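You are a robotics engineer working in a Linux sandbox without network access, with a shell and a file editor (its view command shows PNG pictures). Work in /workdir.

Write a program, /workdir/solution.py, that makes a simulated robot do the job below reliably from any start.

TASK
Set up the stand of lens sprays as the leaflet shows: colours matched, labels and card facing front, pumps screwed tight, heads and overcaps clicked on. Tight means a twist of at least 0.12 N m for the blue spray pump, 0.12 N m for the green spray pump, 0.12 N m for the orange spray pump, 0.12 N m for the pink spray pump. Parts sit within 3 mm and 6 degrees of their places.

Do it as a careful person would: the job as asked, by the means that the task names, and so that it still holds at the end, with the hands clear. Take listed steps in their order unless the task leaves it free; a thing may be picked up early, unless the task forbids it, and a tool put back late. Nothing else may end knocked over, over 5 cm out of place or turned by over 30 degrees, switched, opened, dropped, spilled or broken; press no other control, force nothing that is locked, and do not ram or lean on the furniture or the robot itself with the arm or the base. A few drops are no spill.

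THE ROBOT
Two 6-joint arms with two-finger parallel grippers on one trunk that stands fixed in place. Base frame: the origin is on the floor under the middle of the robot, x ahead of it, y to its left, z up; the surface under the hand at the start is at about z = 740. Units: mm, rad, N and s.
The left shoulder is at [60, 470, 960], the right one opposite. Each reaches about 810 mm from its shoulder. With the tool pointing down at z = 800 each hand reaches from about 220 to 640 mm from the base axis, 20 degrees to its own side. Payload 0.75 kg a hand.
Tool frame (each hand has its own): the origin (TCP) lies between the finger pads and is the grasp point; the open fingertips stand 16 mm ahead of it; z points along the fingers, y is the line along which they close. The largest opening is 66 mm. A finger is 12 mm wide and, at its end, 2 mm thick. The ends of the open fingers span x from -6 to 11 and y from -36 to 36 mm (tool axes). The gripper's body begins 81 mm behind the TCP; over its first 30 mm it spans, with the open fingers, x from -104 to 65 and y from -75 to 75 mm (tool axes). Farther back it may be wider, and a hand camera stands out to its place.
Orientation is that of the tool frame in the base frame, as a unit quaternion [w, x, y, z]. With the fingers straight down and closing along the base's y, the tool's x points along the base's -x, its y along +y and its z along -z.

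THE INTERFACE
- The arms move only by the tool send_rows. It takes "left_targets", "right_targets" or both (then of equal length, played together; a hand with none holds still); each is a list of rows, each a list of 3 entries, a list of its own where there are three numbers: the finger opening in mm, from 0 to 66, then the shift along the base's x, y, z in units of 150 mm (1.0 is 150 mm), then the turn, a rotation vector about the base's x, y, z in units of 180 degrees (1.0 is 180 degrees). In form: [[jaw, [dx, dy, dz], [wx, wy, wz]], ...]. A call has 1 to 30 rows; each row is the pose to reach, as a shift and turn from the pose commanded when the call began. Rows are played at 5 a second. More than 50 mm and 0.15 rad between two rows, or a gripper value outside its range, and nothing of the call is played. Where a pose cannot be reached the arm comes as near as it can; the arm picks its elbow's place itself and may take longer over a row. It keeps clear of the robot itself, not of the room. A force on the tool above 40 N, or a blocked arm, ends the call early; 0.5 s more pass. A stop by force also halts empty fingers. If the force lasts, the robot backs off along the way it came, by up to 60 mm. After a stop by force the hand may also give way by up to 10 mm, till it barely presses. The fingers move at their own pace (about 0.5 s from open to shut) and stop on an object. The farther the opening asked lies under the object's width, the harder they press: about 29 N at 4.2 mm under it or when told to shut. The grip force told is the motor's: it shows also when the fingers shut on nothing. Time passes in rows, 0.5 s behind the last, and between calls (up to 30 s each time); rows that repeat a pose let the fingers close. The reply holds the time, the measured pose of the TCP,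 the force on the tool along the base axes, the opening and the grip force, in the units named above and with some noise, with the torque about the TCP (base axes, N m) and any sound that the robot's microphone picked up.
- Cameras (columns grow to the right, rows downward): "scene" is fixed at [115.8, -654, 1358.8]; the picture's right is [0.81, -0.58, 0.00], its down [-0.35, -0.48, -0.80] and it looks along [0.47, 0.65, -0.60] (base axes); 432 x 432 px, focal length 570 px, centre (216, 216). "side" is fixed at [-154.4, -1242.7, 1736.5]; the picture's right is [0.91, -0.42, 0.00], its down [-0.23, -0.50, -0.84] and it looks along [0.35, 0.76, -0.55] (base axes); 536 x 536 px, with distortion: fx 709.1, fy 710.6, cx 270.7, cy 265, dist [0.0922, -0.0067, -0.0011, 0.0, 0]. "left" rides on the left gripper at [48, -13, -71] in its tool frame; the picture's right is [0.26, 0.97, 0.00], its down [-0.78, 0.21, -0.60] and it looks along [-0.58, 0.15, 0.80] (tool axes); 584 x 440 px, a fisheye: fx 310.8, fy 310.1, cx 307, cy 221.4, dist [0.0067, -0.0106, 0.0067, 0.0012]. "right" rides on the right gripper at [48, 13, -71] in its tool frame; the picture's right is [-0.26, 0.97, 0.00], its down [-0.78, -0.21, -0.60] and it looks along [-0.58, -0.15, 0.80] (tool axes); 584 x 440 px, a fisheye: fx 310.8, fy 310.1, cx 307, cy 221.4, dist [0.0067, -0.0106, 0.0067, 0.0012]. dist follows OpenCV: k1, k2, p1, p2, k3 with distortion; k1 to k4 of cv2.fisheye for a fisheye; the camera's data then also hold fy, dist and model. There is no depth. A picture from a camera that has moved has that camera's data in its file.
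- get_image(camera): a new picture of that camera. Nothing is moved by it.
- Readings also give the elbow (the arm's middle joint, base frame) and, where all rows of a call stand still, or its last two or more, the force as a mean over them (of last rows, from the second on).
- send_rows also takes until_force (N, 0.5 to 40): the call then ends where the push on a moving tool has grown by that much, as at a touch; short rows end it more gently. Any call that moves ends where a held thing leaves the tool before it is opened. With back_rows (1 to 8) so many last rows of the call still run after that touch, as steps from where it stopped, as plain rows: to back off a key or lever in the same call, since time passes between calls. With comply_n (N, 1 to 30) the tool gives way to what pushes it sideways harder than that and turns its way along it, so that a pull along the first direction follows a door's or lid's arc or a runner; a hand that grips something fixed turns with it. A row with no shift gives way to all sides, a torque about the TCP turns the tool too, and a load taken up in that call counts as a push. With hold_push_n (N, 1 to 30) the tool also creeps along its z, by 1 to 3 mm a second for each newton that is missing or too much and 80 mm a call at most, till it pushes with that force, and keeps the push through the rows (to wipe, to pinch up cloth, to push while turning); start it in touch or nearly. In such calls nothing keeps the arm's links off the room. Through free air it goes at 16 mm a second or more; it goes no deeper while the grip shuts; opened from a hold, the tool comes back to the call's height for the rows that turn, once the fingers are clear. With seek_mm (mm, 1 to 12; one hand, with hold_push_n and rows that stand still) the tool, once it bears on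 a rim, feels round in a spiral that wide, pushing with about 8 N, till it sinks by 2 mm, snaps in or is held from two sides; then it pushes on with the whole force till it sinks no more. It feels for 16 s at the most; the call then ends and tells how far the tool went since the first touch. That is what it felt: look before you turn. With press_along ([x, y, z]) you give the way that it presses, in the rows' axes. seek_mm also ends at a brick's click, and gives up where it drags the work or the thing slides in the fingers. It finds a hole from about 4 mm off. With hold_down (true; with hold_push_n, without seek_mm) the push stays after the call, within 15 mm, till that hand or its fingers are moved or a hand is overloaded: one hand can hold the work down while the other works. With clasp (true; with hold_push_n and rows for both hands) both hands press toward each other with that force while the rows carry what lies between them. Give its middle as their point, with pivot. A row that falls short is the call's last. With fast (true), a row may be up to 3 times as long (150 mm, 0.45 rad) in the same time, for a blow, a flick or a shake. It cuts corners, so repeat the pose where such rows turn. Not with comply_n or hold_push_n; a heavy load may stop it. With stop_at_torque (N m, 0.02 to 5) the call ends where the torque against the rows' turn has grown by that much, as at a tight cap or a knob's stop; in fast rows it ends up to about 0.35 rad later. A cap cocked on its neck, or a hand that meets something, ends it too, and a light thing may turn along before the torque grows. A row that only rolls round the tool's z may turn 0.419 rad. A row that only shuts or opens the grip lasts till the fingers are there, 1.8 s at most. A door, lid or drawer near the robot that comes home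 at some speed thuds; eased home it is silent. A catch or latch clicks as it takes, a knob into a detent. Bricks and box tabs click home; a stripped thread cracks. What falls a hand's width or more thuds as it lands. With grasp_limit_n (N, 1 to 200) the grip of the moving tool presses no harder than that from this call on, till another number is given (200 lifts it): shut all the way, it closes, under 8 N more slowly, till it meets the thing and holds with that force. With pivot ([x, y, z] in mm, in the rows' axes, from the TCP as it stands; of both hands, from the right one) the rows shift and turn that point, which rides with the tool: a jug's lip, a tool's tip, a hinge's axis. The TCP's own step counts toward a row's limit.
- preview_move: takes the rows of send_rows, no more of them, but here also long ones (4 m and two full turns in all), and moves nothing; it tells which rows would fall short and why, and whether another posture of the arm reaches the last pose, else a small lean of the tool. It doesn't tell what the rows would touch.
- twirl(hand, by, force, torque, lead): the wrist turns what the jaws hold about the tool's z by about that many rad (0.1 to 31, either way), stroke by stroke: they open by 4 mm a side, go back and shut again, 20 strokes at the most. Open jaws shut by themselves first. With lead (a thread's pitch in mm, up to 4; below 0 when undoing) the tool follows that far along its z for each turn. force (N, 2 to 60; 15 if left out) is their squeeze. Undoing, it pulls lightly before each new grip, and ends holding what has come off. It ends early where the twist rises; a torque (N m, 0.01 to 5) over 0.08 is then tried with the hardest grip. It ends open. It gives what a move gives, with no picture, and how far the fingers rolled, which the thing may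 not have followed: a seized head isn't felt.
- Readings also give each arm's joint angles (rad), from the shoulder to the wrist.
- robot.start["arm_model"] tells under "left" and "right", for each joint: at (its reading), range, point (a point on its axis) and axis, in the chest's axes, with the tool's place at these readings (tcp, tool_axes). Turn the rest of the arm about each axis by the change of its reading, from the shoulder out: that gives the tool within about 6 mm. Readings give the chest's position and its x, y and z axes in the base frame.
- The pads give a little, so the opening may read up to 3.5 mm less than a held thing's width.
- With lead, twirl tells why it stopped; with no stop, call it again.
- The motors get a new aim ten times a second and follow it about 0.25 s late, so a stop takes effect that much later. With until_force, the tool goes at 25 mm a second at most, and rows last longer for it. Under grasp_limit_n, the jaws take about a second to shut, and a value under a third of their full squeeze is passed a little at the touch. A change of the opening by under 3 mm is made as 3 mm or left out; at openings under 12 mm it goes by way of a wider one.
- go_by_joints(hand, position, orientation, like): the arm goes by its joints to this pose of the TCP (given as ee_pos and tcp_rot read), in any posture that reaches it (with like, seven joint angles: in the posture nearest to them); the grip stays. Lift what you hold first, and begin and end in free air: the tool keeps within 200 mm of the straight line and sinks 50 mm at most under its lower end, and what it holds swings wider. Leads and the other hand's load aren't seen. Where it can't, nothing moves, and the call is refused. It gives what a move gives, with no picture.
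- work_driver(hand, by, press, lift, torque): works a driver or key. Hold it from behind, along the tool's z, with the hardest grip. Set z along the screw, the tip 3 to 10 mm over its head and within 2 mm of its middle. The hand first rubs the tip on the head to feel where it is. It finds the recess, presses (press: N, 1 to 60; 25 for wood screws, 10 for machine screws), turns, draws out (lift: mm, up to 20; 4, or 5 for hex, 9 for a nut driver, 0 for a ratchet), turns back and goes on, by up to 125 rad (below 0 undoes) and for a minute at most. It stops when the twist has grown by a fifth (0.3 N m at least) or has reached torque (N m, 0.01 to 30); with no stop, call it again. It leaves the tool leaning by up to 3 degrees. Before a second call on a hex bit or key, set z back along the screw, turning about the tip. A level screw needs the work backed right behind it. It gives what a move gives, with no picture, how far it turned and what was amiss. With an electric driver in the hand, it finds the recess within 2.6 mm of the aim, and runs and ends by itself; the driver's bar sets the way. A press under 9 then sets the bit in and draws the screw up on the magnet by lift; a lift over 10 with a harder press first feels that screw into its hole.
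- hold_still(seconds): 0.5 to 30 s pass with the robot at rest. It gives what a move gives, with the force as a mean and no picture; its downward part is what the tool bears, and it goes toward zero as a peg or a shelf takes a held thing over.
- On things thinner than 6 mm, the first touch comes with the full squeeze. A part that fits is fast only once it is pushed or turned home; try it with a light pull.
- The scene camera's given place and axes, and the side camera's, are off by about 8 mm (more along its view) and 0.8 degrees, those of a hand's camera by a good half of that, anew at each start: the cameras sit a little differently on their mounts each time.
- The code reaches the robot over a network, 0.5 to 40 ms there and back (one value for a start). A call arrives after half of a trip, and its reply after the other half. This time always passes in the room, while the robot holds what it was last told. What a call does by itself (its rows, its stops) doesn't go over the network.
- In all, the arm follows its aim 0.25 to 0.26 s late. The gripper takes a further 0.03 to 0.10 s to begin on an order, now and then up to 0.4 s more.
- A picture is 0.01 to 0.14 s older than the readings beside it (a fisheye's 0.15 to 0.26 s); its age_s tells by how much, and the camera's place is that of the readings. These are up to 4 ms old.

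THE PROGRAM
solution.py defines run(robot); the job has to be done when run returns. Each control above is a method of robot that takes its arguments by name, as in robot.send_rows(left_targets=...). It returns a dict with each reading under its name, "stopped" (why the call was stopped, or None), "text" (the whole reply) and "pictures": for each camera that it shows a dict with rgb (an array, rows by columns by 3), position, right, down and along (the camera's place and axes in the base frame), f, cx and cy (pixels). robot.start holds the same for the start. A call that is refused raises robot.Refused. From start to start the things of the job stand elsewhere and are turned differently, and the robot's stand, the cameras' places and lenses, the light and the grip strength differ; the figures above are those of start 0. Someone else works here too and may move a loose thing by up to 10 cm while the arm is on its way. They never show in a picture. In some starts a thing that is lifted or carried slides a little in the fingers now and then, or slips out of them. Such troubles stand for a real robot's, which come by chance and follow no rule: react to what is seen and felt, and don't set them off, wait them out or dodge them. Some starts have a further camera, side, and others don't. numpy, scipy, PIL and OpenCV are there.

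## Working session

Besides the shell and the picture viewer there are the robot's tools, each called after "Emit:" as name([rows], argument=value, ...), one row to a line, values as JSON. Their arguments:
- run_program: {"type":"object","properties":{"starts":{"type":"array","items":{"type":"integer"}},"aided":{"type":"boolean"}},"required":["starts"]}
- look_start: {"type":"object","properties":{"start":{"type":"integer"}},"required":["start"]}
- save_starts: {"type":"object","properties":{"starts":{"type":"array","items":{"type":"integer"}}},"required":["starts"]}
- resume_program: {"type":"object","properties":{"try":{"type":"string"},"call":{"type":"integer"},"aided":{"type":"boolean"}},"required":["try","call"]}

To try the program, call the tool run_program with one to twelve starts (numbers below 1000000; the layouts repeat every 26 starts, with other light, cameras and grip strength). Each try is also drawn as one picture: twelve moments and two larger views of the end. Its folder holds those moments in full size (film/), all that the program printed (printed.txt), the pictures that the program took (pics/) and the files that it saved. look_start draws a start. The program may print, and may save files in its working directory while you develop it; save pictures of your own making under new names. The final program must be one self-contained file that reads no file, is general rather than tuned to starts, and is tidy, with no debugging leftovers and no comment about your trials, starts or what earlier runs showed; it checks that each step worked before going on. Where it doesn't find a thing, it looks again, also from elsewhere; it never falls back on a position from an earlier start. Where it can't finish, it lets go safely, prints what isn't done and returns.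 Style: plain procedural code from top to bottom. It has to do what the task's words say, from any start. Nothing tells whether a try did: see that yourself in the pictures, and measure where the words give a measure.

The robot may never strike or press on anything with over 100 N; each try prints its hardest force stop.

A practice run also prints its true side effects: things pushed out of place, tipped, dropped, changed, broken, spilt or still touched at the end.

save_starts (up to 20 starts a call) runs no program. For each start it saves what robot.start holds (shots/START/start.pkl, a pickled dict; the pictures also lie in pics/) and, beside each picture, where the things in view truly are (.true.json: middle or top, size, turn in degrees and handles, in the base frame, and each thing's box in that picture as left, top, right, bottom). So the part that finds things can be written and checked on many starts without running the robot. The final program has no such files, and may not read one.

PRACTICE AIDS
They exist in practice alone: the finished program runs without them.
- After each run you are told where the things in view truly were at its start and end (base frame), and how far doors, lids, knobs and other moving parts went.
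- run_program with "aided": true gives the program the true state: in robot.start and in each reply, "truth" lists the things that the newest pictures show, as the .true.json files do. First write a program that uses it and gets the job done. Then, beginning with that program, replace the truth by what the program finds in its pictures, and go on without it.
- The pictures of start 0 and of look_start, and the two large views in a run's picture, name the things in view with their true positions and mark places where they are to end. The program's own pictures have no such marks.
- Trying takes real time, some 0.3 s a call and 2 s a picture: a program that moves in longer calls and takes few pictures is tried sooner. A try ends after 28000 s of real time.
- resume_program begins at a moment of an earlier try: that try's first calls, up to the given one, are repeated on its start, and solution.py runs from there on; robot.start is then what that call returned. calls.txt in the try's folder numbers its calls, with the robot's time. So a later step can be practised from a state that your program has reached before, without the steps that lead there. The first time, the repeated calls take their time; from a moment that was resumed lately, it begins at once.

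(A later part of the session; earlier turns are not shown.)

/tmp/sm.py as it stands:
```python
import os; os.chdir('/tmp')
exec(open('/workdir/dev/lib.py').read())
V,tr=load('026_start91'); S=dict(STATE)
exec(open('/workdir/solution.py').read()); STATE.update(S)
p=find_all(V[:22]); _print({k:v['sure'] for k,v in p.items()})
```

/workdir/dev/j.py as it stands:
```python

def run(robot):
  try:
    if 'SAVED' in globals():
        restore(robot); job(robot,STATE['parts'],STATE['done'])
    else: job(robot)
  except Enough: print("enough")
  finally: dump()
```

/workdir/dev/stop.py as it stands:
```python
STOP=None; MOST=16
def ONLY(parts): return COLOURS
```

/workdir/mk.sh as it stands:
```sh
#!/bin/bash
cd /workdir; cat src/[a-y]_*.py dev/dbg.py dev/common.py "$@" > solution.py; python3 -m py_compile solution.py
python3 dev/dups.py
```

```bash
cd /workdir && python3 dev/cs.py 026_start84 026_start92 | cut -c1-520; cat src/h_find.py
```

```text
84 
 425 left 102 -73 33  34.4 -91 35  3.7 -14: 
   431> -17,9,21 -13,13,19 -10,14,21 -6,18,24 -3,20,26 0,22,22 3,23,23 2,25,13 SI 0,25,14 0,26,14 0,26,14 0,26,14 1,27,13 3,32,6 EN[ 1.23 38.84 11.85] 24.13 LE[-0. 19.  3.] 35 LE[ 0. 15.  4.] 27 LE[0. 1. 5.] 29 LE[-0. -1.  1.] 3 LE[-0. -1.  5.] 5 LE[-0. -1.  4.] 2 END 0.45 -0.52  0.35
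92 
 418 left 102 -74 34  30.9 -90 35  3.7 -12: !!the left arm was stopped: sto 
 424 left 102 -76 33  26.2 -90 35  3.7 -10: 
 428 right -102 91 29  5 90 30  5.6 0: 
   433> 2,0,35 0,4,40 0,3,39 1,3,38 0,3,36 -1,1,30 -1,0,25 -1,-1,23 0,-3,21 0,-2,19 0,-3,17 1,-5,15 SI 1,-6,15 1,-6,13 1,-7,9 EN[ -0.24 -16.08  11.44] 32.84 LE[-0. 12. 34.] 53 !!its corner has left the slot 
 452 left 102 -89 20  5.4 -90 20  7.7 0: 
   457> 1,3,31 1,3,30 2,3,30 -1,3,27 -1,3,26 -1,3,24 1,5,22 0,5,17 SI 0,6,14 0,6,12 0,6,12 0,7,11 0,8,9 EN[ 0.38 16.72 11.29] 31.42 LE[-0.  3. 10.] 34 LE[-0. -1.  7.] 13 LE[-0. -1.  0.] 1 END 0.51 -0.46 -0.07


# ---------------------------------------------------------------- finding things
# Colour votes from all pictures give likely places; there each way of resting is tried against
# the colours and then the edges. Label, nozzle and opening tell which way round a thing is.

MAT_TOP = 749.0
SEEN = {"bottle": 0.18, "pump": 0.18, "head": 0.27, "cap": 0.28}
SURVEY = [(300, 330, 950, 0, 100, 0), (420, 340, 940, -35, 80, 25), (490, 210, 970, -35, 55, -25),
          (470, 60, 960, -15, 60, 35), (400, -30, 960, -45, 70, 0), (370, 30, 930, -30, 95, -25),
          (290, 130, 1010, 5, 75, 20), (270, 0, 930, -15, 105, 40), (400, 170, 930, -5, 85, -50),
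          (330, 230, 910, -30, 60, 0), (430, 270, 1010, 0, 95, 0)]


def lattice(*axes):
    return np.stack(np.meshgrid(*axes, indexing="ij"), -1).reshape(-1, len(axes)).astype(float)


def ring(radius, count=12):
    return radius * turn(2, np.arange(count) * 2 * np.pi / count)[:, :, 0]


# points on a mark, points beside it, the way it faces, and the least contrast of a white mark (below 0: of a dark hollow)
LABEL = (lattice([-16.7], [-9, -3, 3, 9], [27, 33, 49, 56]), lattice([-16.7], [-9, 0, 9], [14, 19]), FRONT, 0.36)
NOZZLE = (lattice([-6.8], [-0.8, 0, 0.8], [8.7, 9.5, 10.3]),
          np.array([(-5.4, -3.9, 9), (-6.4, 4, 9), (-5.4, -3.9, 7), (-6.4, 4, 7), (-6.6, 0, 4.5)]), FRONT, 0.2)
SOCKET = (ring(1.1), ring(4.3), -UP, -0.3)
MOUTH = (np.vstack([ring(3.3), ring(6), ring(8.3)]), ring(10.5), -UP, -0.3)
MARKS = {"bottle": [LABEL], "pump": [], "head": [SOCKET, NOZZLE], "cap": [MOUTH]}


def name_of(thing):
    return " ".join(filter(None, (thing["colour"], thing["kind"])))


def middle_of(thing):
    return apply(place_of(thing), SHAPES[thing["kind"]][0]["middle"])


def has_heading(thing):
    return thing["kind"] not in ("pump", "cap") or abs(place_of(thing)[2, 2]) < 0.9


def survey():
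    """Takes pictures from many postures and calibrates arms and cameras with them."""
    views = []
    for hand in HANDS:
        park(OTHER[hand])
        side, own = -SIDE[hand], []
        for x, y, z, heading, pitch, roll in SURVEY:
            travel(hand, pose((x, side * y - 30 * (side < 0), z), aimed(side * heading * DEG, pitch * DEG, side * roll * DEG)))
            own.append(look(hand))
        find_mount(hand, own)
        views += own
    for view in views:
        place_view(view, STATE["offset"][view["hand"]], STATE["mount"][view["hand"]])
    calibrate(views)
    return views


def on_furniture(points):
    """The places on table, mat, stand or rack that lie under points."""
    floor = np.full(len(points), -np.inf)
    for kind in FIXED:
        frame = STATE["things"][kind, None]["pose"]
        for part in SHAPES[kind]:
            local = apply(inverse(frame), points) * (1, 1, 0) + part["middle"] * UP
            inside = (local @ part["planes"][:, :3].T + part["planes"][:, 3]).max(1) < 0
            floor[inside] = np.maximum(floor[inside], frame[2, 3] + part["corners"][:, 2].max())
    return np.c_[points[:, :2], floor]


def painted(view, points, paint):
    pixels = project(view, points)
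    return likeness(sample(view["rgb"], pixels), paint) * in_picture(view, pixels)


def votes(views, points, paint):
    """The share of the pictures with a clear sight of each point that show a paint there."""
    shown = np.array([in_picture(view, project(view, points)) & in_sight(view, points, paint=paint) for view in views])
    return (shown * [painted(view, points, paint) for view in views]).sum(0) / (shown.sum(0) + 0.15 * len(views) ** 0.7)


def best_views(thing, views, count=7):
    """The nearest pictures that show most of a thing."""
    points, merits = outer_points(thing), []
    for view in views:
        own = apply(place_of(thing, view), points)
        share = (in_picture(view, project(view, own), 4) & in_sight(view, own, [thing])).mean()
        merits.append(share ** 2 / norm(own.mean(0) - view["eye"][:3, 3]) * (share > 0.3))
    return [views[k] for k in np.argsort(merits)[::-1][:count] if merits[k] > 0]


def colour_match(thing, views, frames=None):
    """For poses of a thing: the share of it that shows in its colour, and that of its surroundings."""
    parts = [part for part in SHAPES[thing["kind"]] if part["paint"] == "own"]
    points = np.vstack([part["corners"][::5] for part in parts])
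    middle, half = (points.min(0) + points.max(0)) / 2, np.ptp(points, axis=0) / 2
    shells = [middle + (points - middle) * (1 + grow / half) for grow in (-1.8, 3.5)]
    sums = np.zeros((2, 1 if frames is None else len(frames), 2))
    for view in views:
        own = place_of(thing, view)[None] if frames is None else frames
        for total, shell in zip(sums, shells):
            world = apply(own, shell).reshape(-1, 3)
            shown = in_picture(view, project(view, world))
            if len(own) == 1:
                shown &= in_sight(view, world, [thing], paint=thing["colour"])
            total += np.stack([painted(view, world, thing["colour"]) * shown, shown], 1).reshape(len(own), -1, 2).sum(1)
    return sums[..., 0] / (sums[..., 1] + 0.15 * len(points))


def mark_shown(thing, mark, views, frame):
    """How strongly the pictures speak for (above 0) or against a thing's mark being where a pose has it."""
    total, (on, beside, facing, least) = 0.0, mark
    for view in views:
        world, sight = apply(frame, np.vstack([on, beside])), view["eye"][:3, 3] - apply(frame, on.mean(0))
        weight = np.clip(unit(sight) @ frame[:3, :3] @ facing - 0.15, 0, 0.45) * min(700 / norm(sight), 4)
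        if weight and in_picture(view, project(view, world)).all() and in_sight(view, world, [thing]).all():
            rgb = sample(view["rgb"], project(view, world)) + 12.0
            inner, outer = np.split(np.log(rgb.min(1)) if least > 0 else -np.log(rgb.max(1)), [len(on)])
            contrast = (inner.mean() if least > 0 else np.percentile(inner, 80)) - np.median(outer)
            total += weight * np.clip((contrast - abs(least)) / 0.22, -1, 1.5)
    return total


def orient(thing, views):
    """Turns a thing the way round that its marks show; returns the way to look from if that is in doubt."""
    middle = SHAPES[thing["kind"]][0]["middle"]
    for mark in MARKS[thing["kind"]]:
        if mark is NOZZLE and not is_upright(thing):
            break
        rots = turn(0, np.array([0, np.pi])) if mark[3] < 0 else turn(2, np.arange(0, 360, 90 if mark is LABEL else 10) * DEG)
        frames = thing["pose"] @ pose(middle - rots @ middle, rots)
        shown = np.array([mark_shown(thing, mark, views, frame) for frame in frames])
        facings, best = frames[:, :3, :3] @ mark[2], shown.argmax()
        rivals = np.where(facings @ facings[best] < 0.6, shown, -np.inf)
        thing["pose"] = frames[best]
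        STATE["dbg"] = (shown[best], rivals.max())
        if shown[best] - rivals.max() < 1 or shown[best] < (0.5 if mark is NOZZLE else -0.5):
            unsure = (shown > shown[best] - 1) & (facings[:, 2] > -0.5)
            return facings[np.argmax(np.where(unsure, -np.abs(shown) - 0.2 * facings[:, 0], -np.inf))]
    return None


def resting_turns(kind, raised):
    yaws = turn(2, np.arange(0, 360, 15) * DEG)
    standing, lying = {"bottle": (6, 24), "pump": (1, 0) if raised else (0, 24), "head": (1, 12), "cap": (1, 12)}[kind]
    return np.vstack([yaws[:standing], yaws[:lying] @ turn(1, -np.pi / 2)])


def likely_spots(kind, colour, views):
    """The middles of the patches on the furniture that most pictures show in a colour."""
    grid = lattice(np.arange(-225, 285, 3.5), np.arange(-330, 325, 3.5), [0])
    behind_leaflet = (grid[:, 0] > 200) & (grid[:, 1] < 65)
    grid = on_furniture(apply(the("mat")["pose"], grid[~behind_leaflet]))
    grid = grid[grid[:, 2] < MAT_TOP + (40 if kind == "bottle" else 70)]
    grid = grid[np.argsort(-sum(painted(view, grid + 5 * UP, colour) for view in views))[:2500]]
    score, spots = votes(views, grid + 5 * UP, colour), []
    while len(spots) < 15 and score.max() > 0.35:
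        peak = grid[score.argmax()]
        near = (norm(grid - peak) < 45) & (score > 0.6 * score.max()) & (grid[:, 2] == peak[2])
        blob = connected_components(norm(grid[near, None] - grid[near]) < 6)[1]
        spots.append(grid[near][blob == blob[score[near].argmax()]].mean(0))
        score[norm(grid - peak) < 22] = 0
    return spots


def likely_poses(kind, colour, views):
    """For each way of resting, the poses that match the colours best, with the pictures that show them."""
    tried = [[], [], [], []]
    for spot in likely_spots(kind, colour, views):
        raised = spot[2] > MAT_TOP + 40
        frames = np.array([pose(spot, rot) if kind == "pump" and raised else resting(kind, spot, rot)
                           for rot in resting_turns(kind, raised)])
        thing = {"kind": kind, "colour": colour, "pose": frames[0]}
        seen = best_views(thing, views, 5)
        shifts = lattice([-2, -1, 0, 1, 2], [-2, -1, 0, 1, 2], [0]) * (5 if kind == "bottle" else 2.5)
        trials = moved(frames[:, None], shifts).reshape(-1, 4, 4)
        inner, outer = colour_match(thing, seen, trials)
        merit = (inner - 0.6 * outer) * (0.8 if raised != (kind == "pump") else 1)
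        if kind == "pump" and not raised and seen:
            tube = apply(trials, lattice([0], [0], np.arange(-45, -4, 5))).reshape(-1, 3)
            merit += 0.6 * inner * np.mean([painted(view, tube, "white") for view in seen], 0).reshape(len(trials), -1).mean(1)
        ways = np.where(trials[:, 2, 2] > 0.9, 3, np.digitize(trials[:, 0, 2], (-0.6, 0.6)) * (kind == "head"))
        for way, poses in enumerate(tried):
            own = np.where(ways == way, merit, -1)
            poses += [(own.max(), trials[own.argmax()], seen)] * int(own.max() > 0.2)
    return [trial[1:] for poses in tried for trial in sorted(poses, key=lambda trial: -trial[0])[:3]]


def find(sought, views):
    """Looks for a loose thing in pictures; tells whether it is found. Pumps and heads mostly stand."""
    kind, colour, found = sought["kind"], sought["colour"], []
    doubt = {"pump": 0.12, "head": 0.12 if "home" in sought else 0.3}.get(kind, 0)
    STATE["things"].pop((kind, colour), None)
    STATE["dbg"] = []
    for frame, seen in likely_poses(kind, colour, views) if views else ():
        thing = {"kind": kind, "colour": colour, "pose": frame}
        lying = not is_upright(thing)
        yaw = 0.5 if lying and kind == "head" else 0.2 * has_heading(thing)
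        edges = fit(thing, seen, [4, 4, 1.5, 0, 0, yaw]) - doubt * lying
        inner, outer = colour_match(thing, seen)[:, 0]
        found.append((edges + inner - 0.6 * outer, edges > 0.2 and inner > 0.55 and edges + inner > 0.9, thing["pose"]))
        STATE["dbg"] = sorted(STATE["dbg"] + [np.array([found[-1][0], edges, inner, outer])], key=lambda f: -f[0])[:2]
    _, good, frame = max(found, key=lambda trial: trial[0], default=(0, False, None))
    if good:
        STATE["things"][kind, colour] = sought
        sought.update(pose=frame, hand=None, base=None)
    return good


def view_of(points, things=(), earlier=(), toward=None, away=150):
    """A list of one picture of points by the free hand that is better placed for it, or of none."""
    views = []
    for hand in sorted(HANDS, key=lambda hand: norm(shoulder(hand) - points[0])):
        if not views and not load_of(hand):
            make_room(hand)
            views = watch(hand, points, things, earlier, toward, away)
    return views


def search(thing, views):
    """Looks over ever more of the table, outward from where a thing was thought to be, till it is found."""
    spots = on_furniture(apply(the("mat")["pose"], lattice(np.arange(-200, 270, 30), np.arange(-300, 301, 30), [0])))
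    spots = spots[spots[:, 2] < MAT_TOP + 70] + 10 * UP
    spots = spots[gaps(spots, 0) > 0]
    spots = spots[np.argsort(norm(spots - middle_of(thing)))]
    for _ in range(25):
        for view in views:
            spots = spots[~(in_picture(view, project(view, spots), 20) & in_sight(view, spots) & (norm(spots - view["eye"][:3, 3]) < 400))]
        if not len(spots):
            break
        new, spots = view_of(spots[:1], toward=UP, away=250), spots[1:]
        views += new
        if new and find(thing, views):
            return
    raise Failed(f"the {name_of(thing)} is not found")


def is_still_there(thing):
    """Looks at a thing's place from up to three sides."""
    views, spray = [], [part for part in STATE["things"].values() if part["colour"] == thing["colour"]]
    for _ in range(3):
        views += view_of(middle_of(thing)[None], spray, views, away=180)
        if fit_resting(thing, views[-1:], 3, 3) > SEEN[thing["kind"]] + 0.03:
            return True
    return False


def fit_card(card, views, frames):
    """Measures where the card stands, starting from each of some poses."""
    trials = []
    for frame in frames:
        for search in (([2, 2, 2, 0.02, 0.03, 0.005], 5), ([3, 6, 6, 0.05, 0.06, 0.005], 20)):
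            card["pose"] = frame
            trials.append((fit(card, views, *search) * (0.9 if trials else 1), card["pose"]))
    quality, card["pose"] = max(trials, key=lambda trial: trial[0])
    note("card fit", np.array([trial[0] for trial in trials]))
    return quality


def find_card(card):
    """Looks for the card in the holder and in the stand, first where it was nearer."""
    frames = [the("holder")["pose"] @ pose(GROOVE), the("stand")["pose"] @ pose(SLOT)]
    for frame in sorted(frames, key=lambda frame: norm((frame - card["pose"])[:3, 3])):
        before, views = card["pose"], []
        for side in (-0.6, 0.6):
            views += view_of(apply(frame, [110 * UP, 160 * UP]), [card], views, (-1, side, 0.7), 270)
        if fit_card(card, views, [frame, moved(frame, 9 * UP)]) > 0.25:
            return
        card["pose"] = before
    raise Failed("the card is not found")


def inspect(thing):
    """Makes sure by fresh pictures where a thing is and which way round."""
    thing["sure"] = bool(thing.get("base")) and is_still_there(thing)
    if thing["sure"]:
        return
    views, toward = [], None
    for _ in range(5):
        views += view_of(middle_of(thing)[None], [thing], views, toward, 150 if views else 220)
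        if not find(thing, views):
            search(thing, views)
        toward, asked = orient(thing, views), toward
        note("inspect", name_of(thing), middle_of(thing), thing["pose"][:3, 0], thing["pose"][2, 2], toward, STATE["dbg"])
        thing["sure"] = toward is None
        if (thing["sure"] or (asked is not None and toward @ asked > 0.9)) and len(best_views(thing, views)) > 1:
            break
    fit_resting(thing, best_views(thing, views), 2)


def find_stand(stand, views):
    """Looks for the dark block that is the stand; tells whether it is found."""
    STATE["things"].pop(("stand", None), None)
    xs, ys = np.arange(330, 740, 5), np.arange(-330, 330, 5)
    dark = votes(views, lattice(xs, ys, [MAT_TOP + 30]), "dark").reshape(len(xs), len(ys)).astype(np.float32)
    STATE["things"]["stand", None], before, trials = stand, stand["pose"], []
    for yaw in np.arange(-45, 46, 3) * DEG:
        local = np.abs(lattice(np.arange(-160, 161, 5), np.arange(-170, 171, 5), [0]) @ turn(2, yaw))[:, :2] - (45, 135)
        inside, around = local.max(1) < 0, np.abs(local.max(1) - 18) < 12
        match = cv2.filter2D(dark, -1, (inside / inside.sum() - around / around.sum()).reshape(65, -1))
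        i, j = np.unravel_index(match.argmax(), match.shape)
        trials.append((match.max(), xs[i], ys[j], yaw))
    match, x, y, yaw = max(trials)
    put(stand, pose((x, y, before[2, 3]), turn(2, yaw)))
    if match > 0.25 and fit(stand, best_views(stand, views, 10), [6, 6, 2, 0, 0, 0.04], 12) > 0.15:
        return True
    put(stand, before)
    return False


def check_stand():
    """Looks whether the stand is where it was, and finds it anew if not."""
    stand, views = the("stand"), []
    for side in (0, -1, 1):
        views += view_of(middle_of(stand)[None] + 20 * UP, [stand] + riders(stand), toward=(-0.5, 0.7 * side, 1), away=270)
        if not views or fit_resting(stand, views, 4, 2) > 0.25:
            return
    find_stand(stand, views)


def find_kit(views):
    """Finds the stand, and with it the mat and the fixtures; then the card in its holder."""
    stand = {"kind": "stand", "colour": None, "pose": pose(MAT_TOP * UP)}
    if not find_stand(stand, views):
        raise Failed("the stand is not found")
    STATE["things"].update({(kind, None): dict(stand, kind=kind) for kind in FIXED})
    card = {"kind": "card", "colour": None, "pose": stand["pose"] @ pose(GROOVE)}
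    card["sure"] = fit(card, best_views(card, views, 8), [4, 4, 2, 0, 0.05, 0.02]) > 0.2
    STATE["things"]["card", None] = card


def find_all(views):
    """Finds the kit and its parts; a part that is not found is first sought where its kind is kept."""
    find_kit(views)
    kept = {"bottle": GROOVE + (70, 0, 0), "pump": (115, -165, 56), "cap": (-110, -220, 0), "head": (0, -220, 0)}
    parts = {(kind, colour): {"kind": kind, "colour": colour, "pose": the("mat")["pose"] @ pose(place), "sure": False}
             for kind, place in kept.items() for colour in COLOURS}
    for thing in [thing for thing in parts.values() if find(thing, views)]:
        seen = best_views(thing, views)
        thing["sure"] = orient(thing, views) is None and len(seen) > 2
        fit(thing, seen, [2, 2, 1.5, 0, 0, 0.1 * has_heading(thing)], 4)
    for key, thing in parts.items():
        if key not in STATE["things"]:
            attempt(inspect, thing, 1)
    return parts
```

```bash
cd /workdir && cat src/f_plan.py
```

```text
# ---------------------------------------------------------------- keeping clear

def hand_balls(hand, jaw):
    """Points with radii that fill a hand, in its tool frame."""
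    balls = []
    for side in (-1, 1):
        for z in (16, 10, 3, -5, -13, -20, -28, -36):
            x0, x1, y0, y1 = (np.interp(-z, -FINGER[:, 0], FINGER[:, k]) for k in range(1, 5))
            balls += [[x, side * (jaw / 2 + y), z, 0] for x in (x0, (x0 + x1) / 2, x1) for y in (y0, y1)]
        balls += [[x, side * (jaw / 2 + 17), z, 12] for x in (-15, 14) for z in (-48, -66)]
    balls += [[x, y, -95, 16] for x in (-14, 10) for y in np.linspace(-61, 61, 7)]
    balls += [[-4, 0, -125, 35], [-4, 0, -165, 36], [0, 0, -205, 42], [-78, 0, -120, 31], [-45, 0, -122, 16],
              [53, 13 * SIDE[hand], -77, 14], [36, 13 * SIDE[hand], -86, 9]]
    balls = np.array(balls, float)
    return balls + np.outer(0.03 * np.maximum(-balls[:, 2], 0), (0, 0, 0, 1)) + (0, PAD[1], 0, 0)


def arm_balls(hand, q):
    """Places along the forearm, for one or many sets of joint angles."""
    places = linkage(hand, q)[1]
    return places[..., 3:4, :] + np.linspace(0.18, 1, 6)[:, None] * (places[..., 2:3, :] - places[..., 3:4, :])


def outer_points(thing):
    """Points that cover a thing, in its own frame."""
    points = np.vstack([part["edges"][:, 0] for part in SHAPES[thing["kind"]]])
    return points[np.unique((points / 7).round(), axis=0, return_index=True)[1]]


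def load_of(hand):
    return next((thing for thing in STATE["things"].values() if thing.get("hand") == hand), None)


def gaps(points, radii, skip=(), far=40.0):
    """The distance of balls from the nearest thing, up to a limit."""
    gap = np.full(points.shape[:-1], far)
    flat, radii = points.reshape(-1, 3), np.broadcast_to(radii, gap.shape).ravel()
    for thing in STATE["things"].values():
        if among(thing, skip):
            continue
        frame, parts = place_of(thing), SHAPES[thing["kind"]]
        for part in parts[:1] if thing["kind"] in ("card", "stand", "holder") else parts:
            corners = apply(frame, part["corners"])
            near = np.nonzero(np.abs(flat[:, 2] - corners[:, 2].mean()) < np.ptp(corners[:, 2]) / 2 + far + radii)[0]
            near = near[(np.abs(flat[near] - corners.mean(0)).T < np.ptp(corners, axis=0)[:, None] / 2 + far + radii[near]).all(0)]
            planes = part["planes"] @ inverse(frame)
            depth = (flat[near] @ planes[:, :3].T + planes[:, 3]).max(1) - radii[near]
            gap.ravel()[near] = np.minimum(gap.ravel()[near], depth)
    return gap


def clearance(hand, tools, jaw=None, skip=(), loaded=True, alone=False):
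    """How far the arm and its load stay from everything else, for many tool poses."""
    balls, load = hand_balls(hand, opening(hand) if jaw is None else jaw), load_of(hand)
    if load and loaded:
        balls = np.vstack([balls, np.pad(apply(load["pose"], outer_points(load)), ((0, 0), (0, 1)))])
    points = np.concatenate([apply(tools, balls[:, :3]), arm_balls(hand, solve_joints(hand, tools))], 1)
    radii = np.r_[balls[:, 3], np.full(6, 42.0)]
    gap = gaps(points, radii, tuple(skip) + (load,))
    gap = np.minimum(gap, np.maximum(points[..., 0] - 185, points[..., 2] - 870) - radii).min(1)
    if not alone:
        other = OTHER[hand]
        coarse = np.array([[0, 0, -10, 25 + opening(other) / 4], [0, 0, -50, 35 + opening(other) / 4], [0, -45, -92, 42],
                           [0, 45, -92, 42], [45, 0, -80, 28], [-75, 0, -120, 38], [0, 0, -150, 45], [0, 0, -205, 45]])
        centres = np.vstack([apply(tool_pose(other), coarse[:, :3]), arm_balls(other, joints(other))])
        for centre, radius in zip(centres, np.r_[coarse[:, 3], np.full(6, 45.0)]):
            gap = np.minimum(gap, (norm(points - centre) - radii).min(1) - radius - 10)
    return gap


def ways_out(hand, q):
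    """First steps from joint angles into the open: none, upward ones, and those that gain the most room."""
    tool, around = forward(hand, q), unit(lattice(*[[-1, 0, 1]] * 3))
    back = unit((shoulder(hand) - tool[:3, 3]) * (1, 1, 0))
    room = sum(clearance(hand, moved(tool, far * around)) for far in (20, 40, 70)) + 4 * around @ (UP + back)
    room[joint_room(hand, moved(tool, 65 * around)) < 0] = -np.inf
    best, second = 65 * around[np.argsort(-room)[:2]]
    ways = [[45 * UP], [100 * UP + 10 * back], [170 * UP + 50 * back], [70 * UP + 120 * back],
            [best], [second], [best, best + 90 * UP + 50 * back]]
    return [[]] + [list(solve_joints(hand, moved(tool, way))) for way in ways if joint_room(hand, moved(tool, way)).min() > 0]


def route(hand, goal):
    """Joint angles of a clear way to a tool pose, or None."""
    begin, end = joints(hand), solve_joints(hand, goal)
    firsts, lasts = ways_out(hand, begin), ways_out(hand, end)
    ways = [first + last[::-1] + [end] for first in firsts for last in lasts]
    chance = np.random.default_rng(0)
    for _ in range(40):
        via = (begin + end) / 2 + chance.normal((0, -0.35, 0.2, 0, 0, 0), (0.3, 0.25, 0.3, 0.1, 0.4, 0.3))
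        if joint_room(hand, forward(hand, via)) > 0:
            ways.append(firsts[chance.integers(len(firsts))] + [via] + lasts[chance.integers(len(lasts))][::-1] + [end])
    levers, narrow = np.array([600, 600, 450, 150, 200, 100]), None
    for way in sorted(ways, key=lambda way: norm(np.diff([begin] + way, axis=0) * levers).sum()):
        path = np.vstack([[begin]] + [np.linspace(a, b, int(norm((b - a) * levers) / 14) + 2)[1:]
                                      for a, b in zip([begin] + way, way)])
        gap = clearance(hand, forward(hand, path))
        gone = np.r_[0, np.cumsum(norm(np.diff(path, axis=0) * levers))]
        wide, enough = ((gap + 2 >= np.minimum(np.minimum(gap[0] + growth * gone, gap[-1] + growth * (gone[-1] - gone)), room)).all()
                        for growth, room in ((0.1, 22), (0.02, 14)))
        if wide:
            return way
        narrow = narrow or (way if enough else None)
    return narrow


def travel(hand, goal, jaw=None, pace=34.0):
    way = route(hand, goal)
    if way is None:
        raise Failed(f"the {hand} arm finds no clear way")
    for q in way[:-1]:
        drive(hand, [q], pace=pace)
    drive(hand, way[-1:], jaw=jaw, pace=pace, rest=1)
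    if STATE["known"][hand]:
        learn_bias(hand)
    else:
        resume(hand)


def park(hand):
    goal = pose((300, -430 * SIDE[hand], 1010), aimed(0, 75 * DEG))
    if load_of(hand):
        goal = pose((390, -340 * SIDE[hand], 1060), tool_pose(hand)[:3, :3])
    if norm(tool_pose(hand)[:3, 3] - goal[:3, 3]) > 30:
        travel(hand, goal)


def watch(hand, points, things=(), earlier=(), toward=None, away=150, sinking=0.0):
    """A list of one picture of points on things from a new direction, or of none; the other hand keeps room for sinking."""
    headings, pitches, aways, slants = (grid.ravel() for grid in np.meshgrid(
        np.arange(-180, 180, 12) * DEG, np.arange(30, 116, 12) * DEG, (115, 150, 200, 270), (0.25, 0.45)))
    rots, middle, lens = aimed(headings, pitches), np.mean(points, 0), STATE["lens"][hand]
    sights = np.c_[-np.sin(slants), np.full(len(slants), -0.1 * SIDE[hand]), np.cos(slants)]
    tools = pose(middle - (rots @ (lens["mount"][:3, 3] + aways[:, None] * sights)[..., None])[..., 0], rots)
    eyes = tools @ lens["mount"]
    backs = unit(eyes[:, :3, 3] - middle)
    cost = 0.6 * norm((solve_joints(hand, tools) - joints(hand)) * (2, 2, 2, 0.6, 0.6, 0.4)) + np.abs(aways - away) / 35
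    for view in earlier:
        cost += 20 * np.maximum(np.abs(backs @ unit(view["eye"][:3, 3] - middle)) - 0.45, 0) ** 2
    if toward is not None:
        cost += 8 * (1 - backs @ unit(np.asarray(toward, float)))
    order = np.argsort(cost)
    order = order[(joint_room(hand, tools[order]) > 0.06) & (tools[order, 2, 3] > MAT_TOP + 100)]
    for part in np.array_split(order, len(order) // 150 + 1):
        part = part[clearance(hand, tools[part]) > 16]
        if len(part) and sinking:
            part = part[clearance(hand, moved(tools[part], sinking * UP)) > 10]
        for k in part:
            view = dict(lens, eye=eyes[k], hands={h: (tools[k] if h == hand else tool_pose(h), opening(h)) for h in HANDS})
            if in_picture(view, project(view, points), 25).all() and in_sight(view, points, things).all() and route(hand, tools[k]):
                travel(hand, tools[k])
                return [look(hand)]
    return []
```

```bash
cd /workdir && ./mk.sh dev/stop.py dev/j.py && python3 dev/names.py | tail -5; grep -n "fit_over_groove\|press_top\|gripped" solution.py; timeout 500 python3 /tmp/sm.py | tail -3
```

```text
dups ['call', 'look']
unused {'total'} in colour_match
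UNDEFINED ['SAVED'] in restore
unused {'parts'} in ONLY
unused globals ['aided_world', 'run', 'time']
1611:    thing["pose"] = thing["gripped"] = pose(apply(now, contact) * (1, 0, 1) + (0, PAD[1], 0) - rot @ contact, rot)
2069:def press_top(thing, beyond):
2106:            misplacement(thing, seat, press_top(thing, beyond))
2140:def fit_over_groove(card, base, views, wide, high):
2143:    for frame in (card["pose"], card["gripped"]):
2150:    card["gripped"] = card["pose"]
2241:        fit_over_groove(card, base, views, 4, 2.5)
2268:    fit_over_groove(card, stand, views, 1.5, 1)
{('bottle', 'blue'): False, ('bottle', 'green'): False, ('bottle', 'orange'): True, ('bottle', 'pink'): True, ('pump', 'blue'): True, ('pump', 'green'): True, ('pump', 'orange'): True, ('pump', 'pink'): True, ('cap', 'blue'): True, ('cap', 'green'): True, ('cap', 'orange'): True, ('cap', 'pink'): True, ('head', 'blue'): True, ('head', 'green'): True, ('head', 'orange'): True, ('head', 'pink'): True}
```

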